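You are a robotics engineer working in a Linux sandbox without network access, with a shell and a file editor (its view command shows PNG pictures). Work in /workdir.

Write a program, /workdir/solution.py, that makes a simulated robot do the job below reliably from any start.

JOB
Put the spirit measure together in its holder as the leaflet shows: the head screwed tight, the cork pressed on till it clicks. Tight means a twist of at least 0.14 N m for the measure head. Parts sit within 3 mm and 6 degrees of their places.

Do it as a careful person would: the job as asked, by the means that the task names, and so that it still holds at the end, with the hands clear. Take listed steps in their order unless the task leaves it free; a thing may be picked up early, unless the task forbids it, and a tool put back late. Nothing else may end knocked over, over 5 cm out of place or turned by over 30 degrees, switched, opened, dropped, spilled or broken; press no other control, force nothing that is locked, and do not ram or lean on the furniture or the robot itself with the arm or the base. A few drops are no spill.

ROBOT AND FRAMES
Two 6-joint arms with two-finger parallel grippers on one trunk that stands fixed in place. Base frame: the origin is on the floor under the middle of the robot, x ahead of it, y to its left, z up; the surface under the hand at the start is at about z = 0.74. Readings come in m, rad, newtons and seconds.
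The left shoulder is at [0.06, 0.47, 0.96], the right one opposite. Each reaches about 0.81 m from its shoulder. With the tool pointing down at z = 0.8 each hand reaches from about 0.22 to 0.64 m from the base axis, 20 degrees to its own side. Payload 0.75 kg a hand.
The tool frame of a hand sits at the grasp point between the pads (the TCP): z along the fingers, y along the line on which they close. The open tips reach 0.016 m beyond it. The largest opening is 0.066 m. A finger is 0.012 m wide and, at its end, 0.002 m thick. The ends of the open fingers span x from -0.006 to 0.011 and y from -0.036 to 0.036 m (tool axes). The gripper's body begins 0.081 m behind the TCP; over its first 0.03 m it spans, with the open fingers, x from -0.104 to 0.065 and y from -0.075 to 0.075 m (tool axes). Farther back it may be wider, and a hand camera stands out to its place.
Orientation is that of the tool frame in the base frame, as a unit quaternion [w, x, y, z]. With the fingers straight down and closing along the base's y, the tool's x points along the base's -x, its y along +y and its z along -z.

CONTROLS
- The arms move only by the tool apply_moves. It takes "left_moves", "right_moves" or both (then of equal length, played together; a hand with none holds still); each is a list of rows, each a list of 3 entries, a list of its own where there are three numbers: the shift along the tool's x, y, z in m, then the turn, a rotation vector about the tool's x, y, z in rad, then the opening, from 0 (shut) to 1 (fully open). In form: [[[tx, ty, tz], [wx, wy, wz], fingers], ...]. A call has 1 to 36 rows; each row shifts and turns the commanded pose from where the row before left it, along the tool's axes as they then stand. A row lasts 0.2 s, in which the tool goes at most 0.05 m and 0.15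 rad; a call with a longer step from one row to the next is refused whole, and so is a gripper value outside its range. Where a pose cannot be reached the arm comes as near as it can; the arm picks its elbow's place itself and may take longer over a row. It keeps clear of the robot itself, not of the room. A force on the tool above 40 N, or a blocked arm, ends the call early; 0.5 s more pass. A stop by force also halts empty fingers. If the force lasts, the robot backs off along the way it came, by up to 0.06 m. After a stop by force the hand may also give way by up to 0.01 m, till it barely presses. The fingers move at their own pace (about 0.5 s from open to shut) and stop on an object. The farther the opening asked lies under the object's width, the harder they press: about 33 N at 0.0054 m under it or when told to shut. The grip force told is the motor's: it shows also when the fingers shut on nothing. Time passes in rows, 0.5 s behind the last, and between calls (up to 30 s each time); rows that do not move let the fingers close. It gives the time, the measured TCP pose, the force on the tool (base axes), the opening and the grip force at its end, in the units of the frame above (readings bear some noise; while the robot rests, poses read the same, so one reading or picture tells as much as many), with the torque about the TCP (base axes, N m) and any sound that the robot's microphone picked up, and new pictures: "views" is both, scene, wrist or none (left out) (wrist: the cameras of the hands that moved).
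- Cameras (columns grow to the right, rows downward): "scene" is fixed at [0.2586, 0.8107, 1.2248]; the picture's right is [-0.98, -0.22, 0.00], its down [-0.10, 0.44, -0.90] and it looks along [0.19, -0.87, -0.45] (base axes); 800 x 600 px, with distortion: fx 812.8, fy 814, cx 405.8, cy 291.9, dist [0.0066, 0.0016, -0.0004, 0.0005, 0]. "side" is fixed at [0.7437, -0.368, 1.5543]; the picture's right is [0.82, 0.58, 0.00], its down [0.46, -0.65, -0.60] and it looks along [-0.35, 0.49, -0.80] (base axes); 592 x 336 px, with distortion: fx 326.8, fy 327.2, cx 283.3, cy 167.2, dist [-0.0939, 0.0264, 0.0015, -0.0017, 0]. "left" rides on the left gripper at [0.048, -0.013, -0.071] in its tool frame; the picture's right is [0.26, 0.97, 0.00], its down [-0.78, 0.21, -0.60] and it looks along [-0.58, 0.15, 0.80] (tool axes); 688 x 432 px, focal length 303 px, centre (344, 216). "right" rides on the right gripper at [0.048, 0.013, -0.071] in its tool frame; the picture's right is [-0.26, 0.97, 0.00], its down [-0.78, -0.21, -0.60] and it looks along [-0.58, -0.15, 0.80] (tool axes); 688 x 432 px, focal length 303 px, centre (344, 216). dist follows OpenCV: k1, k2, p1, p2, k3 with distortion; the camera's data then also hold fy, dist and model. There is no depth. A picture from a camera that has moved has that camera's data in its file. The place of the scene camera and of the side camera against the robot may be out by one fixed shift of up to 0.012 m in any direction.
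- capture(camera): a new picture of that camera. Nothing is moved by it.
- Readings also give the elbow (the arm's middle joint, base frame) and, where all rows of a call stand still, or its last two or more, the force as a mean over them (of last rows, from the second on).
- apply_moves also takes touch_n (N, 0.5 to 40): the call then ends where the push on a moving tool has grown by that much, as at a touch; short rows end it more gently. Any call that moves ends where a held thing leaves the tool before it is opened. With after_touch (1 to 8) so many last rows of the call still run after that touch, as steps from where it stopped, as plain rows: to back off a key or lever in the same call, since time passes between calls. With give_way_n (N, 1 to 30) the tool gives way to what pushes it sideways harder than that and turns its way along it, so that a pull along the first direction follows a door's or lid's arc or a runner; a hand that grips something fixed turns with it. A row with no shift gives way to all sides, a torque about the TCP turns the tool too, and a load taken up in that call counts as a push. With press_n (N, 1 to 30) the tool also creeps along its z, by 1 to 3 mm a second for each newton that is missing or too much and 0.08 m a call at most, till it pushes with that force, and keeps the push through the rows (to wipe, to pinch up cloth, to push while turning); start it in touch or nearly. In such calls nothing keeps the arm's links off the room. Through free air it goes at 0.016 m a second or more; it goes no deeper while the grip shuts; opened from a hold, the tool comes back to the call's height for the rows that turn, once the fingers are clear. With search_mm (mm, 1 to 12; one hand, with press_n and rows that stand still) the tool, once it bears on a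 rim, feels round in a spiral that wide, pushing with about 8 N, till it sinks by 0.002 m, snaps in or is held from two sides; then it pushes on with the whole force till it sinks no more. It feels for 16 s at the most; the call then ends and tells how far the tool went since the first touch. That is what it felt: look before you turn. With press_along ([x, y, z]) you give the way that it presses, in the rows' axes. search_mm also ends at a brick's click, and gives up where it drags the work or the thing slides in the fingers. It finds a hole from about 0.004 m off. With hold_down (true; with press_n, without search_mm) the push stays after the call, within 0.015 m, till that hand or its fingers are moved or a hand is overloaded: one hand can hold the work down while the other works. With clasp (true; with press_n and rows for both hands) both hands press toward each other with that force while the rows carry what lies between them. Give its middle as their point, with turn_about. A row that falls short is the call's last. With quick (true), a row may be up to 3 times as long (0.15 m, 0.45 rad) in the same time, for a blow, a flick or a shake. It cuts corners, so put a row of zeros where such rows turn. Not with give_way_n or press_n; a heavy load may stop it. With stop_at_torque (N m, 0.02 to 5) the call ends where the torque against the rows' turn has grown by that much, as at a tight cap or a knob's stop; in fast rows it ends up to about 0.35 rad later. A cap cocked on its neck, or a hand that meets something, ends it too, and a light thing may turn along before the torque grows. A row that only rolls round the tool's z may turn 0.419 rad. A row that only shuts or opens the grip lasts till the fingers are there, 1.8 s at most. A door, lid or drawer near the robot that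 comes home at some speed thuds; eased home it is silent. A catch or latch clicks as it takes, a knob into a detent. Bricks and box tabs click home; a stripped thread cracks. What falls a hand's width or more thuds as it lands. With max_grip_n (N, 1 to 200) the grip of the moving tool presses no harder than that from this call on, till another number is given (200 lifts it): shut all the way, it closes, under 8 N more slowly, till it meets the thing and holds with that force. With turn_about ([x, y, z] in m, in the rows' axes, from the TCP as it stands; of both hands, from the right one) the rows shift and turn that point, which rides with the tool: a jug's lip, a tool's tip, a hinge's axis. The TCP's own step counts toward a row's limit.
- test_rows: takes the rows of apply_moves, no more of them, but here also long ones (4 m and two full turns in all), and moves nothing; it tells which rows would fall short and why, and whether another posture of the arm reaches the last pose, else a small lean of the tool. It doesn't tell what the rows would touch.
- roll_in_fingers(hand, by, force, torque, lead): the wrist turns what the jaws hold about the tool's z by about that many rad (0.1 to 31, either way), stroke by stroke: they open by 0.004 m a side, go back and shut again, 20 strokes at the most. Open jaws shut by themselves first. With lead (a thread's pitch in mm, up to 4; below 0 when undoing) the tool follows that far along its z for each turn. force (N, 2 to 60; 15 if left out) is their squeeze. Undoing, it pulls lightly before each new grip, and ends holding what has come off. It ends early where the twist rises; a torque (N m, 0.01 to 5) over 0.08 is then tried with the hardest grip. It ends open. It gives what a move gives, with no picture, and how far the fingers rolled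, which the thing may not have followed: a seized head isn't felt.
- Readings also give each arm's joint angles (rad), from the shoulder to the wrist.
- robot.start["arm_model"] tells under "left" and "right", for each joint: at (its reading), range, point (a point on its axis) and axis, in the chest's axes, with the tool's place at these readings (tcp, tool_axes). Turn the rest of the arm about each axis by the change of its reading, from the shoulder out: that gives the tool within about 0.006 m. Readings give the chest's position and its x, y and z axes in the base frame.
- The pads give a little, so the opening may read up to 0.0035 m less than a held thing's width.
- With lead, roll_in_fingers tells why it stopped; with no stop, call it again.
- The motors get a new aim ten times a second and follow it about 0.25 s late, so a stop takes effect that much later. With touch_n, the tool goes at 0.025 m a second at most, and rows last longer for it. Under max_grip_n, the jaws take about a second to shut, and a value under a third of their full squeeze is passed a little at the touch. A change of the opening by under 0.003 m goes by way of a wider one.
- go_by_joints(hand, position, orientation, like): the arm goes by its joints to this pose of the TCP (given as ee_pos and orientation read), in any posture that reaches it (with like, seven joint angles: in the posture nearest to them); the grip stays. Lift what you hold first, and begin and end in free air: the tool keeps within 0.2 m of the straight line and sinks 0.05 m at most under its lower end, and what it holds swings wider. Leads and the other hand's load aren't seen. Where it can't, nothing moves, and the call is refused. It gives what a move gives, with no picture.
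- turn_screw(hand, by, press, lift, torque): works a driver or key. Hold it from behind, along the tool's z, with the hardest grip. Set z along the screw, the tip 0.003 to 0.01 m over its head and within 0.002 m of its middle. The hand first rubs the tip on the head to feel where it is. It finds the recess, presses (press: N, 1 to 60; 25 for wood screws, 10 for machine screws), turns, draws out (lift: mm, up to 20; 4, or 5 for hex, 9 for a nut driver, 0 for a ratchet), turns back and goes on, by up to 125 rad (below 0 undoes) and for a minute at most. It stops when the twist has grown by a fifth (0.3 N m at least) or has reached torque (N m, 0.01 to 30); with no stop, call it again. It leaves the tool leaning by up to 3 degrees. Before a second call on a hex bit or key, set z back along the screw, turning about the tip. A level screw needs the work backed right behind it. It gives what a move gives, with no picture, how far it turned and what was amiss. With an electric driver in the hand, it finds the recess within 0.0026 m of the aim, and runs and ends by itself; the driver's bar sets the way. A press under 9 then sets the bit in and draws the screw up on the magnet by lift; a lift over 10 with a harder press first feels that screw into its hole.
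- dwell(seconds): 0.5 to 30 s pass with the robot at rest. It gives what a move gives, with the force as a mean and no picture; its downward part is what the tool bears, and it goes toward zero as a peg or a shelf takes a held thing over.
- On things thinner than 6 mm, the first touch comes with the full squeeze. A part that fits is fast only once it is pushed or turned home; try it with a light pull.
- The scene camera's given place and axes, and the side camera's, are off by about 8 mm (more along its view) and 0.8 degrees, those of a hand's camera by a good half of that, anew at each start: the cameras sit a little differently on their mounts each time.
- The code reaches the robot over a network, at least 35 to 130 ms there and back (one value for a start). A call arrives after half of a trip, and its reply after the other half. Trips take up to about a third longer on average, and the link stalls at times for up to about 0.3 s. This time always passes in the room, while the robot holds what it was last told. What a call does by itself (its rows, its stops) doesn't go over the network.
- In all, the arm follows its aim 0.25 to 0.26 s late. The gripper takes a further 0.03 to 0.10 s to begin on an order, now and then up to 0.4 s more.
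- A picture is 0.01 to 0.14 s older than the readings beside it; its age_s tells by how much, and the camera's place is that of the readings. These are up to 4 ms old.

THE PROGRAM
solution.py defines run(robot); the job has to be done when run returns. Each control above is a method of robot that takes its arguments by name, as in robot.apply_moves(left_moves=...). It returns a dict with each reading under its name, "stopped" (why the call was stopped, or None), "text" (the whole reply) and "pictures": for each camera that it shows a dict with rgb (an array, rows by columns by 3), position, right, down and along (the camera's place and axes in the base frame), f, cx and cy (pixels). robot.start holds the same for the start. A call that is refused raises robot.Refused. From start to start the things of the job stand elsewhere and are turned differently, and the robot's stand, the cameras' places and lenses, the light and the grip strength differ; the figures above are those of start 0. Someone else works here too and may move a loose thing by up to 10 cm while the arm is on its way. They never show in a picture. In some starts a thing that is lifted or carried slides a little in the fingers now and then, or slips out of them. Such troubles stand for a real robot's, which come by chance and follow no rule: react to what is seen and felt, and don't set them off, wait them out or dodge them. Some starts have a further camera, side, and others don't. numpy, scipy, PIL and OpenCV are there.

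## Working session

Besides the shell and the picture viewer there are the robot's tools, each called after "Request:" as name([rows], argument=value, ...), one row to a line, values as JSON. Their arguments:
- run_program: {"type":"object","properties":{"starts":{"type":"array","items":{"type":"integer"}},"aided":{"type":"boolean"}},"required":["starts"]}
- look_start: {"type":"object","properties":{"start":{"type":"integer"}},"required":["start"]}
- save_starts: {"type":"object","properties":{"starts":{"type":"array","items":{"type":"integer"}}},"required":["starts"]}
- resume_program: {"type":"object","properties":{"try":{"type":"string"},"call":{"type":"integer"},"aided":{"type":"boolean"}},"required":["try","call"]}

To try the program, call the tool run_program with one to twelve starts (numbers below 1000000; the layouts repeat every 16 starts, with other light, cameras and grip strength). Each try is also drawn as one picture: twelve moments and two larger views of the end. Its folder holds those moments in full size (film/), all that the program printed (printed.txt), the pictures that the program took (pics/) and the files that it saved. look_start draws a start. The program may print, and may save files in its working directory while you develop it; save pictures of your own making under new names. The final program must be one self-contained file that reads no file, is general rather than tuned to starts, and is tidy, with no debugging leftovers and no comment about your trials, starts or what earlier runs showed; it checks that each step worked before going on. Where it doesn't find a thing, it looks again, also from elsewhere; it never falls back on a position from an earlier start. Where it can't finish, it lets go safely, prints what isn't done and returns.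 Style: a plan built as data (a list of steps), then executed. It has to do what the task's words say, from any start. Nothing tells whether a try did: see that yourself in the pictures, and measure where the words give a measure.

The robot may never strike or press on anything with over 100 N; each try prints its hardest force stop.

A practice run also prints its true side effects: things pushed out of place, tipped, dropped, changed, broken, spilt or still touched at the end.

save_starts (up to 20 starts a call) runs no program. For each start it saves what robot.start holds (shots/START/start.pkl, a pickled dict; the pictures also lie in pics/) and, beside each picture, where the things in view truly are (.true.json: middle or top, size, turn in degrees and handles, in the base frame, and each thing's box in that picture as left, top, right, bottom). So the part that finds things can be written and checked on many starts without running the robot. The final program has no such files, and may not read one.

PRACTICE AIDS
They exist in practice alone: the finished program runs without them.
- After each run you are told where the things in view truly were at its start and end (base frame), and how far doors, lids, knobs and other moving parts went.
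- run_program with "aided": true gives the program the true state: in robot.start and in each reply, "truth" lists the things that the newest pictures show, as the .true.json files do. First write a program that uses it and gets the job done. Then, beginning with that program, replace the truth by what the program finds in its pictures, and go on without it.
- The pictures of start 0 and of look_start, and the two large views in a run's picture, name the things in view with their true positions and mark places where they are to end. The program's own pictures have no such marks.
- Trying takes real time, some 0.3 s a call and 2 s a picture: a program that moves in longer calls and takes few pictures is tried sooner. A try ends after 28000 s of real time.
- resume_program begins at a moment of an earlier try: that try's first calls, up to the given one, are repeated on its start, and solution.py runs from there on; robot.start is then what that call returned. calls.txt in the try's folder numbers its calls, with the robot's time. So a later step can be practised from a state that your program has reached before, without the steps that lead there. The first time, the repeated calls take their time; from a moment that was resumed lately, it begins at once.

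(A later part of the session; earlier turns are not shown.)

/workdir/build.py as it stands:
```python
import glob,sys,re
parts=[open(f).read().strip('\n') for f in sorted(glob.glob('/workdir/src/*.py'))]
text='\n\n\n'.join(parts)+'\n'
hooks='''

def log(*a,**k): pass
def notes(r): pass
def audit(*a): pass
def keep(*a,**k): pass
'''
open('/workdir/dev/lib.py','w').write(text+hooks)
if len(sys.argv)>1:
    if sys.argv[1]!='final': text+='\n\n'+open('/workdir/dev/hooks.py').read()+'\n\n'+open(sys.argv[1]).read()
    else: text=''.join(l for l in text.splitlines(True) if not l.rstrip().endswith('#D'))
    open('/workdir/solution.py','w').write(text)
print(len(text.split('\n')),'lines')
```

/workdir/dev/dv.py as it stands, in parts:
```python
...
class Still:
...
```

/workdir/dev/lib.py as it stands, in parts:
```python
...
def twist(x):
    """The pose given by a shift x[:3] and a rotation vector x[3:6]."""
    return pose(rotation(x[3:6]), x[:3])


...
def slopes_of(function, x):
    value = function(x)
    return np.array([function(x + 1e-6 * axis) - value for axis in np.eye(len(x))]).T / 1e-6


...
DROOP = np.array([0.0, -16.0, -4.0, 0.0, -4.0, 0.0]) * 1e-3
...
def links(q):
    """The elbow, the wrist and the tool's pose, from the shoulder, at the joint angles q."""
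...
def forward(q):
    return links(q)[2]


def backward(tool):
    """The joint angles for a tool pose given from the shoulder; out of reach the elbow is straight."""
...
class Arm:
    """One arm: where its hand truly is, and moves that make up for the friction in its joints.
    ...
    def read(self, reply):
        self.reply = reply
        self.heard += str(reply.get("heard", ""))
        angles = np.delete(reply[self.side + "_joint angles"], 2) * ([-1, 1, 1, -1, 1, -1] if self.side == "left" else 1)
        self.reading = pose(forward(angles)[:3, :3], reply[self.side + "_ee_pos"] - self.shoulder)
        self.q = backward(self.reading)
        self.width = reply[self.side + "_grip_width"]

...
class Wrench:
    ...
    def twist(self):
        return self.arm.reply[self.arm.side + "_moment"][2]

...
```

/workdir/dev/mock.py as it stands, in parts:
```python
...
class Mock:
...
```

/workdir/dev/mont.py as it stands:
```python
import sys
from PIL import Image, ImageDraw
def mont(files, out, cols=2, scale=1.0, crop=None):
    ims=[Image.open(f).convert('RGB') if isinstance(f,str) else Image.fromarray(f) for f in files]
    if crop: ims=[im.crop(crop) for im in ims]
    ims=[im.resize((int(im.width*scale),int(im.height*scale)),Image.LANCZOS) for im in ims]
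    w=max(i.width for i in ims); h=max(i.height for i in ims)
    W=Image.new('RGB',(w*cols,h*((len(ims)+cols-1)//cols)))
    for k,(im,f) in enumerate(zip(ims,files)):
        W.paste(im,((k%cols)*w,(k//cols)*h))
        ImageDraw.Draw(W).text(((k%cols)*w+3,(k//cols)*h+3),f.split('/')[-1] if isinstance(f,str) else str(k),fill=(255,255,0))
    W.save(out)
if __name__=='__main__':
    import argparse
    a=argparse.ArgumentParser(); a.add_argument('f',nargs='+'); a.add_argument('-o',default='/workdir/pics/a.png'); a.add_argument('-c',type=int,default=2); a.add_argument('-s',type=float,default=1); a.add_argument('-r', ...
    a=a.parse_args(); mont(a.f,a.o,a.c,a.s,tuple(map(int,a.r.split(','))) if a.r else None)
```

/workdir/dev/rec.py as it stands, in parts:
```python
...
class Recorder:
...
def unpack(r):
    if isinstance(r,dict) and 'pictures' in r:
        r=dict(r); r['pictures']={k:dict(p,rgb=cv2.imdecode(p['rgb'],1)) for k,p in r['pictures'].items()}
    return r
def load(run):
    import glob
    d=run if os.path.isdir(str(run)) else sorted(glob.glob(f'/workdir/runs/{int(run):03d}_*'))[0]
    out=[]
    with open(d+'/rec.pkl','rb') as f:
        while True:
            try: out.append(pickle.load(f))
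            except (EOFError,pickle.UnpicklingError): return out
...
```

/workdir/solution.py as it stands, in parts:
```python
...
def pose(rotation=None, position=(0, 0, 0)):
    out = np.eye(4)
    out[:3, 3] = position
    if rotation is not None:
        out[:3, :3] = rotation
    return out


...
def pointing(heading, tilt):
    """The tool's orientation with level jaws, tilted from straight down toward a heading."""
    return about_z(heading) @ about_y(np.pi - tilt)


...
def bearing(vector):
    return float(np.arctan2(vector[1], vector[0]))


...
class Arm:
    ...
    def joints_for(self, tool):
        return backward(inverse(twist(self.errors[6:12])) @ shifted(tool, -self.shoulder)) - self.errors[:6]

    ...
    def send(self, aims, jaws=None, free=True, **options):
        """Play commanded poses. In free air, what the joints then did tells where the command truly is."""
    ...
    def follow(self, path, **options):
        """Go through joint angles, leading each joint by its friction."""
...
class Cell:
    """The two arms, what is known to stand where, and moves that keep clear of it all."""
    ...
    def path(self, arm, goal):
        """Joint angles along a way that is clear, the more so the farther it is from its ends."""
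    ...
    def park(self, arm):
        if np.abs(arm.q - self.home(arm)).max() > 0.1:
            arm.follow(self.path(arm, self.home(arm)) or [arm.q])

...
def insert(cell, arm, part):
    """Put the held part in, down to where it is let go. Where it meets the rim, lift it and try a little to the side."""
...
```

```bash
cd /workdir/dev; cat > fr4.py <<'E'
"""precise joints from elbow + ee_pos + angles"""
from dv import *
import rec,sys
np.set_printoptions(precision=1,suppress=True,linewidth=220,formatter={'float':lambda v:'%5.1f'%v})
def precise(a,r):
    s=a.side; ang=np.delete(r[s+'_joint angles'],2)*([-1,1,1,-1,1,-1] if s=='left' else 1)
    def f(q):
        e,w,t=links(q); return np.r_[(e+a.shoulder-r[s+'_elbow'])/1e-4,(t[:3,3]+a.shoulder-r[s+'_ee_pos'])/1e-4,(q-ang)/1e-3]
    q=ang.copy(); J=slopes_of(f,q); q=q-np.linalg.lstsq(J,f(q),rcond=None)[0]
    return q,f(q)
def series(d,side):
    L=rec.load('../runs/'+d); a=Arm(Still(rec.unpack(L[0][2])),side); aim=a.aim; out=[]
    for n,kw,r in L[1:]:
        if not isinstance(r,dict) or side+'_ee_pos' not in r or n=='capture': continue
        rows=kw.get(side+'_moves',[]); a.read(r); C=[]
        for t,w,g in rows: aim=aim@twist(np.r_[t,w]); C.append(backward(aim))
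        if r['stopped']: aim=forward(a.q+DROOP)
        q,res=precise(a,r)
        out.append((r['time'],C,backward(aim),q,a.reading[:3,3].copy(),aim[:3,3].copy(),res,np.array(r[side+'_contact_force'])))
    return out
if __name__=='__main__':
  d,side=sys.argv[1:3]; t0,t1=map(float,sys.argv[3:5]); A=series(d,side); S=[s for s in A if t0<=s[0]<=t1 and s[1]]
  R=np.array([s[6] for s in A]); print('res mean',R.mean(0),'sd',R.std(0))
  print(S[0][3])
  for p,s in zip(S,S[1:]): print('%.1f %d'%(s[0],len(s[1])),'dq',(s[3]-p[3])*1e3,'lead',(s[2]-s[3]-DROOP)*1e3,'dx',(s[4]-p[4])*1e3,'F',s[7])
E
python fr4.py 024_start27 right 183 245
```

```text
res mean [  1.8   1.4   1.1  -0.2   0.2   0.1   0.3  -0.3   0.5  -0.3   0.2   0.0] sd [  2.5   2.5   2.3   0.9   0.8   0.7   0.7   0.8   0.9   1.0   0.8   0.0]
[  1.0   0.9   1.0  -0.3   0.7   0.4]
193.6 1 dq [  0.1  -0.1   3.3   0.2   0.6   0.0] lead [ -1.9 -15.4   5.0   1.1  -7.7  -1.2] dx [ -0.6  -0.7  -1.3] F [ -1.2  -1.3  -1.7]
194.4 1 dq [ -0.3  -0.0  -0.0  -0.4  -6.8   0.0] lead [ -3.2  -4.0   3.8  -0.7 -11.1   1.1] dx [  0.6   0.9   0.8] F [  3.4   3.9   0.4]
195.1 1 dq [ -0.4   0.0  -0.0  -0.3  -0.0   0.0] lead [ -4.1 -10.2   1.9   3.9  -3.7  -4.7] dx [  0.3  -0.2   0.0] F [ -1.0  -1.8  -0.6]
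195.9 1 dq [ -2.8   0.0  -0.4   5.3   1.4  -4.0] lead [ -2.5 -13.1  -0.2   1.6  -0.3  -4.8] dx [  0.7  -0.8  -0.2] F [  0.9   2.1  -0.6]
196.6 1 dq [ -0.3  -0.1  14.3  -0.4  -6.4   0.0] lead [ -3.1 -15.5   2.7  -2.3  -8.3   0.4] dx [ -1.4  -2.0  -5.0] F [  4.3   6.3   0.5]
197.4 1 dq [ -0.1  -0.0  -0.2  -0.1  -0.0   0.0] lead [ -2.9  -7.1 -11.8  -0.0  -2.2  -2.3] dx [  0.1   0.0   0.1] F [ -2.0  -2.5  -0.1]
198.1 1 dq [ -0.2  -0.2 -10.9  -0.3   2.1   0.0] lead [ -2.6   1.4 -15.1   2.2   1.4  -4.8] dx [  1.5   1.7   4.4] F [ -4.3  -5.0  -0.3]
198.8 1 dq [ -0.1   0.2  -1.0  -0.1   0.2   0.0] lead [ -2.0   2.8 -13.2   0.9  -1.1  -2.8] dx [  0.2   0.1   0.2] F [ -3.9  -4.9   1.0]
199.6 1 dq [ -0.1  -0.0  -0.2  -0.1  -0.1   0.0] lead [ -1.2   3.2  -9.7  -1.0  -4.4  -0.1] dx [  0.1   0.0   0.1] F [ -1.5  -1.6   0.9]
200.3 1 dq [ -0.1   0.2   0.9  -2.0  -4.8   0.0] lead [ -0.3   3.6  -7.5  -1.1  -2.8   2.9] dx [  0.4   0.4   0.1] F [  1.7   2.7   1.0]
201.1 1 dq [ -0.2  -0.2   5.9  -1.4  -4.0   4.0] lead [  0.8   1.5  -7.1  -2.0  -2.3   2.0] dx [ -0.3  -0.7  -1.7] F [  2.4   4.3   1.3]
201.8 1 dq [ -0.1  -0.0   0.5  -0.1  -0.5   0.0] lead [  1.9   1.6  -6.1  -3.4  -3.1   4.3] dx [  0.0  -0.1  -0.1] F [  0.8   2.6  -0.3]
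202.6 1 dq [ -0.0   0.1   0.2  -2.0  -0.2   5.0] lead [  2.9   1.6  -4.9  -3.0  -4.1   1.5] dx [  0.2  -0.1  -0.1] F [  0.0   0.2   0.7]
203.3 1 dq [  0.3  -0.0   0.2  -1.5   0.1   2.0] lead [  3.9   1.7  -3.3  -3.5  -5.5   2.5] dx [ -0.1   0.0   0.0] F [  1.9   1.8   1.4]
204.1 1 dq [  0.1   0.1   0.3   0.1  -0.1   0.0] lead [  5.0   1.8  -2.4  -5.3  -6.5   5.0] dx [ -0.1   0.0  -0.2] F [  2.1   2.0   0.8]
204.8 1 dq [  2.4  -0.6   3.0  -3.9  -2.5   5.0] lead [  3.7   3.0  -4.7  -3.1  -4.9   2.4] dx [ -1.0   0.7  -0.5] F [  3.6   4.1   1.4]
205.6 1 dq [  0.1  -0.2   0.7   0.0  -0.5   0.0] lead [  3.1   4.2  -3.2  -3.8  -7.6   3.2] dx [ -0.1   0.0  -0.1] F [  1.3   2.4   0.3]
206.3 1 dq [  0.6   0.6  -0.3  -3.3  -2.9   2.0] lead [  1.9   5.2  -1.9  -1.0  -7.5   1.6] dx [  0.2   0.4   0.2] F [  1.9   1.8   1.3]
207.1 1 dq [  0.1   0.1   0.1   0.2  -0.2   0.0] lead [  1.1   4.1   1.8  -1.5 -10.0   1.7] dx [ -0.1   0.1  -0.1] F [ -2.3  -1.8   1.1]
207.8 1 dq [ -0.0   0.1   0.1   0.0  -0.1   0.0] lead [  0.2   2.8   5.6  -1.7 -12.8   1.7] dx [  0.0   0.0  -0.1] F [ -1.1  -2.5   1.7]
208.6 1 dq [  0.0   0.2   2.2   0.1  -4.6   0.0] lead [ -0.8   1.5   7.4  -2.0 -11.1   1.6] dx [ -0.1   0.3  -0.5] F [  1.8   2.3   1.5]
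209.3 1 dq [  0.1  -0.3   9.6  -5.0  -9.3   3.0] lead [ -2.3  -0.0   3.0   3.0  -5.5  -1.9] dx [ -0.4  -0.7  -2.5] F [  3.8   6.2   4.0]
210.1 1 dq [  0.0   0.0   0.0   0.0   0.0   0.0] lead [ -3.5   0.6   3.7   3.8  -7.1  -3.3] dx [  0.0   0.0   0.0] F [  2.9   4.8   2.7]
210.8 1 dq [ -0.9  -0.5   2.5   0.9  -5.3   0.0] lead [ -3.9   1.7   1.8   3.7  -3.3  -4.8] dx [  0.3   0.1  -0.1] F [  3.7   5.7   4.9]
211.6 1 dq [ -0.3   0.0  -0.2   1.6  -0.1  -2.0] lead [ -4.8   1.4   4.5   2.5  -5.7  -3.6] dx [  0.1   0.0   0.0] F [ -0.1   2.1   3.9]
212.3 1 dq [ -1.7   0.7   0.9   3.3  -5.3   0.0] lead [ -4.0   0.2   6.3  -0.7  -2.8  -4.1] dx [  0.5   0.1  -0.3] F [  3.5   6.3   5.1]
213.1 1 dq [ -0.3  -2.6   6.3  -0.7  -6.9   0.0] lead [ -4.3   0.9   5.4  -0.8   0.5  -3.3] dx [  0.1   0.0  -0.2] F [  4.5   6.8   5.8]
213.8 1 dq [ -0.2  -2.9   6.8   0.1  -6.1   0.0] lead [ -4.8   2.0   3.9  -1.7   3.0  -2.6] dx [ -0.4  -0.3  -0.1] F [  4.8   9.1   5.6]
214.6 1 dq [ -0.9  -0.7   1.9   1.5  -3.1   0.0] lead [ -4.8   1.7   5.8  -3.3   3.3  -2.7] dx [  0.2   0.0   0.0] F [  4.4   8.5   6.4]
215.3 1 dq [  0.7  -1.5   3.7  -4.1  -1.6   0.0] lead [ -6.2   2.0   6.4   0.3   1.9  -2.4] dx [ -0.2  -0.7   0.0] F [  4.8   9.5   6.0]
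216.1 1 dq [ -0.3  -0.1   0.5  -0.4  -0.6   0.0] lead [ -6.5   3.9   6.7   0.2  -0.1  -1.9] dx [  0.2  -0.1   0.0] F [  0.3   4.1   5.3]
216.8 1 dq [ -0.1  -0.0   0.0  -0.2   0.1   0.0] lead [ -6.6   5.5   7.5  -0.5  -2.6  -1.0] dx [  0.1  -0.1   0.0] F [  1.6   4.9   4.4]
217.6 1 dq [ -1.1   0.2  -0.2   3.1  -1.0   0.0] lead [ -4.6   8.9   3.6  -4.3  -1.0   0.2] dx [  0.1   0.0   0.0] F [ -0.9   1.4   4.5]
218.3 1 dq [ -0.1  -0.2   0.7  -1.2  -0.9   2.0] lead [ -3.5   6.9   7.2  -5.0  -1.8   0.9] dx [  0.1  -0.2   0.0] F [  1.9   3.2   4.8]
219.1 1 dq [  0.2   0.0   1.6  -3.8  -3.7   0.0] lead [ -4.1   4.7   9.8  -1.6  -0.1   1.1] dx [  0.2   0.1  -0.1] F [  2.7   7.4   6.4]
219.8 1 dq [  0.8  -2.0   2.8  -2.6  -0.7   0.0] lead [ -5.4   7.6   5.2   1.9   1.2  -0.1] dx [  0.0   0.0   0.1] F [ -2.7  -0.3   3.9]
221.0 3 dq [  0.3   1.6 -43.2  19.3  74.4 -21.0] lead [  2.2 -14.1  -1.3   1.8  -4.0  -0.2] dx [ -0.3  -2.0   7.7] F [ -2.7  -4.8  -2.5]
221.7 1 dq [  0.0  -1.6  -8.2   7.5  17.6  -9.0] lead [  2.6 -19.4  -7.2   1.1  -1.2   0.3] dx [ -0.5  -0.4   2.1] F [ -1.8  -2.3  -2.6]
224.2 3 dq [  4.8 -15.5  46.0 -48.2 -69.3  49.0] lead [  2.5 -34.6  11.1  -6.2 -16.4   8.5] dx [  0.3   2.1   1.2] F [  6.7   9.3  -2.3]
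225.5 1 dq [ -2.1  -1.1   6.8  -1.1 -15.4   0.0] lead [ -1.8 -27.8  12.6  -4.6 -16.2   5.9] dx [  1.2   0.2  -0.3] F [  4.3   8.1   0.0]
226.2 1 dq [  1.0  -0.3   5.9  -6.8  -6.2  11.0] lead [  2.9 -25.8  13.0  -8.3 -15.8   9.2] dx [ -0.5   0.0  -1.3] F [  6.0   7.9  -1.0]
227.0 1 dq [  0.3  -0.1   3.6  -3.9  -3.0   3.0] lead [  2.9 -25.1  13.2  -7.1 -16.8   9.5] dx [ -0.2  -0.3  -0.9] F [  4.8   8.5  -0.8]
227.7 1 dq [  0.3  -0.2   5.9  -2.6  -6.8   5.0] lead [  2.8 -23.4  10.8  -7.2 -14.6   7.8] dx [ -0.5  -0.1  -1.4] F [  5.8   6.4  -0.7]
228.4 1 dq [  0.0  -0.1   7.0  -4.0 -10.8   4.0] lead [  2.5 -21.0   9.5  -7.3 -11.4   8.5] dx [ -0.2   0.1  -1.4] F [  4.6   6.3  -1.2]
229.2 1 dq [ -0.1  -1.5   7.8  -2.2  -4.5   3.0] lead [  1.8 -17.1   1.3  -5.2  -9.1   5.4] dx [ -0.5  -0.7  -1.8] F [  5.1   6.3  -0.3]
229.9 1 dq [  0.1  -0.1   0.2   0.1   0.1   0.0] lead [  0.9 -12.9  -4.9  -3.3  -7.7   2.8] dx [ -0.1   0.0   0.0] F [  2.2   3.1  -0.2]
230.7 1 dq [ -0.0  -0.0  -0.4  -0.1  -0.2   0.0] lead [ -0.0  -8.9 -10.3  -1.2  -6.1   0.0] dx [  0.1   0.1   0.2] F [  0.7   0.1  -0.9]
231.4 1 dq [  0.1  -0.1  -1.6   0.2   0.4   0.0] lead [ -1.1  -5.2 -14.1   0.7  -5.1  -2.7] dx [  0.1   0.3   0.7] F [ -3.0  -3.7  -0.9]
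232.2 1 dq [ -0.2  -0.1  -3.1  -0.3  -0.4   0.0] lead [ -1.9  -2.3 -14.6   2.5  -4.4  -4.8] dx [  0.6   0.6   1.4] F [ -3.5  -4.7   0.1]
232.9 1 dq [ -0.1   0.1  -0.3  -0.0  -0.9   0.0] lead [ -2.7  -1.2 -12.3   1.9  -6.7  -4.3] dx [  0.1   0.1   0.2] F [ -2.1  -3.5  -0.7]
233.7 1 dq [ -0.1  -0.1  -0.6   0.8  -0.0  -1.0] lead [ -3.3  -1.5  -8.9   0.7  -9.2  -3.2] dx [  0.1   0.1   0.3] F [ -3.6  -6.0  -0.1]
234.4 1 dq [ -0.6  -0.1  -0.6  -0.5   0.1   0.0] lead [ -3.4  -2.3  -5.0   0.8 -11.8  -2.9] dx [  0.5  -0.2   0.3] F [ -0.7  -0.3   0.1]
235.2 1 dq [ -0.6   0.1   1.3  -0.7  -5.9  -2.0] lead [ -3.0  -2.6  -1.7  -0.7 -10.0   1.6] dx [  0.5   0.3   0.1] F [  3.1   5.2   0.8]
235.9 1 dq [ -0.3   0.4   4.2  -0.4  -4.1   0.0] lead [ -2.6  -6.3   2.1  -3.1 -10.3   4.8] dx [ -0.1  -0.2  -1.6] F [  3.0   4.3  -0.1]
236.7 1 dq [ -0.3  -0.5   7.1  -1.3  -5.3   2.0] lead [ -2.1  -8.0   1.2  -4.2  -8.7   5.7] dx [ -0.6  -0.9  -1.8] F [  2.2   4.8   0.8]
237.4 1 dq [ -0.6   0.1  -0.1  -0.4  -0.1   0.0] lead [ -1.6  -6.3   2.2  -5.3 -11.0   7.4] dx [  0.4  -0.2   0.0] F [  1.2   2.3   0.8]
238.2 1 dq [ -0.2   0.1   0.7  -2.1  -2.7   3.0] lead [ -0.8  -4.9   2.7  -5.4 -10.7   7.3] dx [  0.3   0.1   0.0] F [  2.4   4.3   0.5]
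238.9 1 dq [  0.1  -0.0   1.1  -3.9  -1.9   4.0] lead [  0.0  -5.2   3.9  -3.8 -10.4   6.2] dx [  0.2  -0.1  -0.1] F [  3.1   3.8   0.8]
239.7 1 dq [ -0.1   0.0   0.2  -0.1   0.2   0.0] lead [  1.2  -5.7   6.5  -6.4 -12.4   9.8] dx [  0.0  -0.1  -0.1] F [  3.4   3.8   0.8]
240.4 1 dq [  0.2  -0.2   5.9  -2.8  -3.4   5.0] lead [  2.2  -5.6   2.5  -6.1 -10.3   8.2] dx [ -0.6  -0.7  -1.8] F [  3.4   4.5   1.2]
241.2 1 dq [ -0.0   0.2   0.2   0.0  -0.2   0.0] lead [  4.0  -1.6  -5.7  -6.0  -5.9   8.7] dx [  0.0   0.0  -0.2] F [ -0.3  -2.2   0.0]
241.9 1 dq [  2.1  -0.0   0.1  -3.1  -1.1   7.0] lead [  3.9  -1.6  -6.0  -5.3  -4.1   5.2] dx [ -1.0   1.0   0.2] F [  2.3   1.7   1.2]
242.7 1 dq [  0.4   0.0   0.1  -1.6  -0.2   0.0] lead [  2.0  -2.6  -4.2  -2.4  -5.3   3.1] dx [ -0.1   0.1   0.0] F [ -0.2  -1.7   0.0]
243.4 1 dq [  0.1  -0.0  -0.2   0.0  -0.2   0.0] lead [  0.1   0.1  -9.4   1.3  -3.3  -2.0] dx [  0.0   0.1   0.1] F [ -3.2  -3.4   0.4]
244.6 3 dq [  4.2   0.3 -36.3  23.3  55.6 -25.0] lead [  1.4 -22.0 -10.2   2.8  -1.6  -4.4] dx [ -1.5   1.3   7.5] F [ -1.6  -2.0  -2.5]
```

```bash
cd /workdir; cat > dev/tail6.py <<'E'
def precise(a):
    s=a.side; r=a.reply; ang=np.delete(r[s+'_joint angles'],2)*([-1,1,1,-1,1,-1] if s=='left' else 1)
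    def f(q):
        e,w,t=links(q); return np.r_[(e+a.shoulder-r[s+'_elbow'])/2.5e-4,(t[:3,3]+a.shoulder-r[s+'_ee_pos'])/0.5e-4,(q-ang)/0.6e-3]
    return ang-np.linalg.lstsq(slopes_of(f,ang),f(ang),rcond=None)[0]
def run(robot):
    robot=rec.Recorder(robot); cell=Cell(robot); l,r=cell.arms
    np.set_printoptions(precision=1,suppress=True,linewidth=220,formatter={'float':lambda v:'%5.1f'%v})
    cell.park(l); a=r
    for tilt,xy in ((0.73,(0.48,0.08)),(0.3,(0.46,-0.1))):
        goal=a.joints_for(pose(pointing(bearing(np.r_[xy,0]-a.shoulder)+0.2,tilt),(*xy,0.92)))
        a.follow([a.q+(goal-a.q)*k/12 for k in range(1,13)]); log('posture',a.q)
        for j,step,n in ((0,0.7,14),(1,2,26),(2,1.5,16),(3,1.2,12),(4,1.2,14)):
            for sign in (1,-1):
                out=[]; others=0
                for k in range(n):
                    q=precise(a); c=backward(a.aim); c[j]+=sign*step*1e-3
                    a.send([forward(c)],free=False); d=precise(a)-q; out.append(d[j]*1e3); others=others+np.abs(d)*1e3
                log(j,sign*step,np.array(out),'others',others)
E
python build.py dev/tail6.py; cd dev; cat > t11.py <<'E'
import os,sys,runpy; sys.path.insert(0,'/workdir/dev')
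import mock
os.makedirs('/tmp/mx',exist_ok=True); os.chdir('/tmp/mx')
g=runpy.run_path('/workdir/solution.py'); m=mock.Mock(0); g['run'](m); print(m.t,m.calls); print(open('log.txt').read()[-3000:])
E
timeout 200 python t11.py | cut -c1-200 | tail -8
```

```text
2062 lines
1 -2 [  0.0   0.0   0.0   0.0   0.0   0.0   0.0   0.0   0.0   0.0   0.0   0.0   0.0   0.0   0.0   0.0   0.0   0.0   0.0   0.0   0.0  -0.7  -1.9  -1.9  -1.9  -1.8] others [  0.5   8.3   0.8   0.2   0.9
2 1.5 [  0.9   1.2   1.6   1.2   1.2   1.2   1.5   1.2   1.2   1.5   1.2   1.2   1.2   1.5   1.2   1.2] others [  1.7   1.3  19.9   0.6   2.4   1.0]
2 -1.5 [  0.0   0.0   0.0   0.0   0.0   0.0   0.0   0.0   0.0   0.0   0.0   0.0  -0.2  -1.2  -1.5  -1.2] others [  0.4   0.1   4.0   0.1   0.7   0.0]
3 1.2 [  0.0   0.0   0.0   0.0   0.1   1.9   1.0   1.0   1.0   1.9   1.0   1.0] others [  0.9   1.0   2.9   9.1   1.7   0.0]
3 -1.2 [  0.0   0.0   0.0   0.0   0.0  -1.0  -1.1  -1.9  -1.0  -1.0  -1.0  -1.0] others [  0.8   0.6   0.6   8.1   0.7   0.0]
4 1.2 [  0.0   0.9   1.0   1.2   1.8   1.0   1.2   1.8   1.0   1.2   1.6   1.0   1.2   1.8] others [  1.0   1.8   1.9   1.3  16.8   0.0]
4 -1.2 [  0.0   0.0   0.0   0.0   0.0   0.0   0.0  -0.9  -1.2  -1.7  -1.2  -1.0  -1.8  -1.2] others [  0.3   0.6   1.3   0.2   9.0   0.0]
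```

Request:
run_program(starts=[0])

```text
start 0: the program ran to its end; ended at 283 s after 331 calls; force stops 0; side effects: none; picture: runs/025_start0/film.png
truly, at the start (base frame, m): measure body middle [0.409, 0.341, 0.787], turned -67.0 degrees; measure spring middle [0.558, 0.085, 0.751], turned 25.0 degrees; brass plunger middle [0.582, -0.217, 0.763], turned -53.0 degrees; red seal middle [0.395, -0.237, 0.76], turned -103.0 degrees; clear chamber middle [0.614, 0.22, 0.758], turned -66.0 degrees; measure head middle [0.389, 0.236, 0.765], turned 154.0 degrees; tapered cork middle [0.536, -0.01, 0.752], turned 179.0 degrees; draining board middle [0.409, -0.177, 0.751], turned -103.0 degrees
truly, at the end (base frame, m): measure body middle [0.409, 0.341, 0.787], turned -67.0 degrees; measure spring middle [0.558, 0.085, 0.751], turned 25.0 degrees; brass plunger middle [0.582, -0.217, 0.763], turned -53.0 degrees; red seal middle [0.395, -0.237, 0.76], turned -103.0 degrees; clear chamber middle [0.614, 0.22, 0.758], turned -66.0 degrees; measure head middle [0.389, 0.236, 0.765], turned 154.0 degrees; tapered cork middle [0.536, -0.01, 0.752], turned 179.0 degrees; draining board middle [0.409, -0.177, 0.751], turned -103.0 degrees; leaflet middle [0.78, 0.072, 0.873], turned -92.0 degrees
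```

```bash
cd /workdir; cat runs/025_start0/log.txt
```

```text
posture [  0.9   0.9   0.9   0.2   0.7  -0.4]
0 0.7 [ -0.0   0.2  -0.2  -0.0   0.1   0.0   0.2   1.8  -0.1   0.0   0.1   0.1   0.1   2.2] others [  5.1   7.4  13.3  11.6   8.6  22.0]
0 -0.7 [  0.1   0.1  -0.0  -0.0   0.0  -1.2  -0.4  -1.0  -0.1  -0.1  -0.2  -1.1  -0.1  -1.5] others [  6.0   3.1  10.0   2.4   7.3  12.0]
1 2 [  0.1  -0.4  -0.0   0.4   0.8   0.5   0.2  -0.2   1.0   4.0   4.8   1.2   3.5   0.1   0.3   3.7   0.3   3.8   0.4   3.4   3.7   4.8   0.4  -0.1   2.9   0.3] others [  6.4  41.4  28.4  30.2  55.3  42.0]
1 -2 [  1.9   0.5   0.0  -0.7   0.4   0.0   1.1   0.6  -0.7  -0.0  -0.0  -0.1  -0.0  -0.2   0.2  -0.4  -0.1  -0.5  -0.4   0.2  -0.9  -0.3  -0.1  -0.7  -2.7  -0.4] others [  4.8  13.0  44.1  28.0  80.9  31.0]
2 1.5 [  0.9   1.4   3.2   0.3   6.4   0.5   6.7  -0.3   0.0   0.3   0.1  -0.0   0.2  -0.1  -0.8  -0.5] others [  2.9  10.2  21.6  27.5  18.0  32.0]
2 -1.5 [ -0.0  -0.7   1.4   0.2  -3.0  -6.1  -0.1  -2.8  -0.2  -0.0  -0.1  -0.3  -0.1   0.1   0.2  -0.2] others [  2.6   6.3  15.4   2.5  24.4   8.0]
3 1.2 [ -0.2  -0.0   1.9   3.9  -0.0   0.0   5.0   0.1  -0.0  -0.0  -0.1   5.0] others [  2.0   4.2   5.7  16.3   5.0   5.0]
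3 -1.2 [  2.0   0.0  -0.0  -2.0   0.0   0.0   0.0  -0.1  -9.0  -0.1  -0.0   0.0] others [  0.6   3.5   6.9  13.3  10.5   2.0]
4 1.2 [  0.1  -0.1  -1.5   0.2  -0.4   0.0   0.4  -0.8  10.4   0.5   0.6  -0.3   0.1  -0.1] others [  1.0   4.4   9.1   7.4  15.3   5.0]
4 -1.2 [  0.1   0.1  -0.1  -0.1  -0.8   0.4   0.0  -4.0  -0.6  -1.2   1.1   0.6  -1.3   0.1] others [  0.9   3.8   6.7   1.4  10.4   0.0]
posture [  0.7   0.5   1.4   0.1   1.0  -0.3]
0 0.7 [  0.1  -0.0  -0.7   0.8  -0.0  -0.3   0.3   0.7   2.1   0.2   1.4   0.8   0.2   0.0] others [  7.7   7.7  11.9   3.7  17.7   8.0]
0 -0.7 [  0.1  -0.4   0.0   0.7   0.1  -0.0  -1.7  -0.1  -0.1  -2.3  -1.2  -2.1   0.0  -0.2] others [  9.1   4.5   7.3   6.7   9.4   7.0]
1 2 [  0.1  -0.6   0.3  -0.3  -0.5  -0.0  -0.6   0.3   0.0   0.3  -0.1  -0.3   0.4  -0.0   0.1   1.0   5.6   1.4   1.5   0.9   1.4   0.6   8.4   1.1   0.2   0.6] others [  5.7  26.5  22.7   9.1  47.5   9.0]
1 -2 [  4.0  -0.2   0.3   0.1   0.3  -0.2   0.4   0.0  -0.2   0.2  -0.4  -0.2  -0.3  -0.1  -0.3  -0.6  -0.4  -0.7  -0.3  -0.4  -0.5  -0.3  -3.7  -0.6  -0.0  -1.6] others [  4.0  16.4  10.4  13.3  31.1   6.0]
2 1.5 [  0.7   0.4   2.5   1.9   2.8   0.5  -0.2   0.2   3.2   0.3   3.3   0.2   0.1   3.2  -0.2  -0.9] others [  2.7  11.0  20.6   5.4  18.5   0.0]
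2 -1.5 [ -0.0  -0.2  -0.2   0.6  -0.0  -0.0  -0.3  -1.5  -1.5  -3.5  -0.3  -0.4  -1.5  -0.7   0.4  -0.7] others [  2.0   4.3  12.1   0.7  15.8   0.0]
3 1.2 [ -0.1   0.0   0.1   0.1   2.9  -0.0   4.0   0.1   0.0   3.0  -0.0   0.1] others [  1.5   3.6   4.8  10.4   4.6   0.0]
3 -1.2 [ -0.0  -0.1   0.0   0.0  -0.0  -0.1  -0.1   0.3  -0.0   0.0  -9.9   0.0] others [  1.8   3.1   3.6  10.6   3.4   2.0]
4 1.2 [ -0.2   0.1   0.2  -0.1   0.0   0.3  -0.6   0.1   0.3  15.6   1.0   0.0  -0.5  -0.2] others [  1.2   3.5   6.9   2.6  19.3   5.0]
4 -1.2 [  0.1   0.1   0.2  -0.1   0.0   0.1  -6.5   0.0  -1.8   0.0   0.5  -0.1  -3.3   0.1] others [  1.7   2.1   5.5   2.9  12.8   0.0]
```

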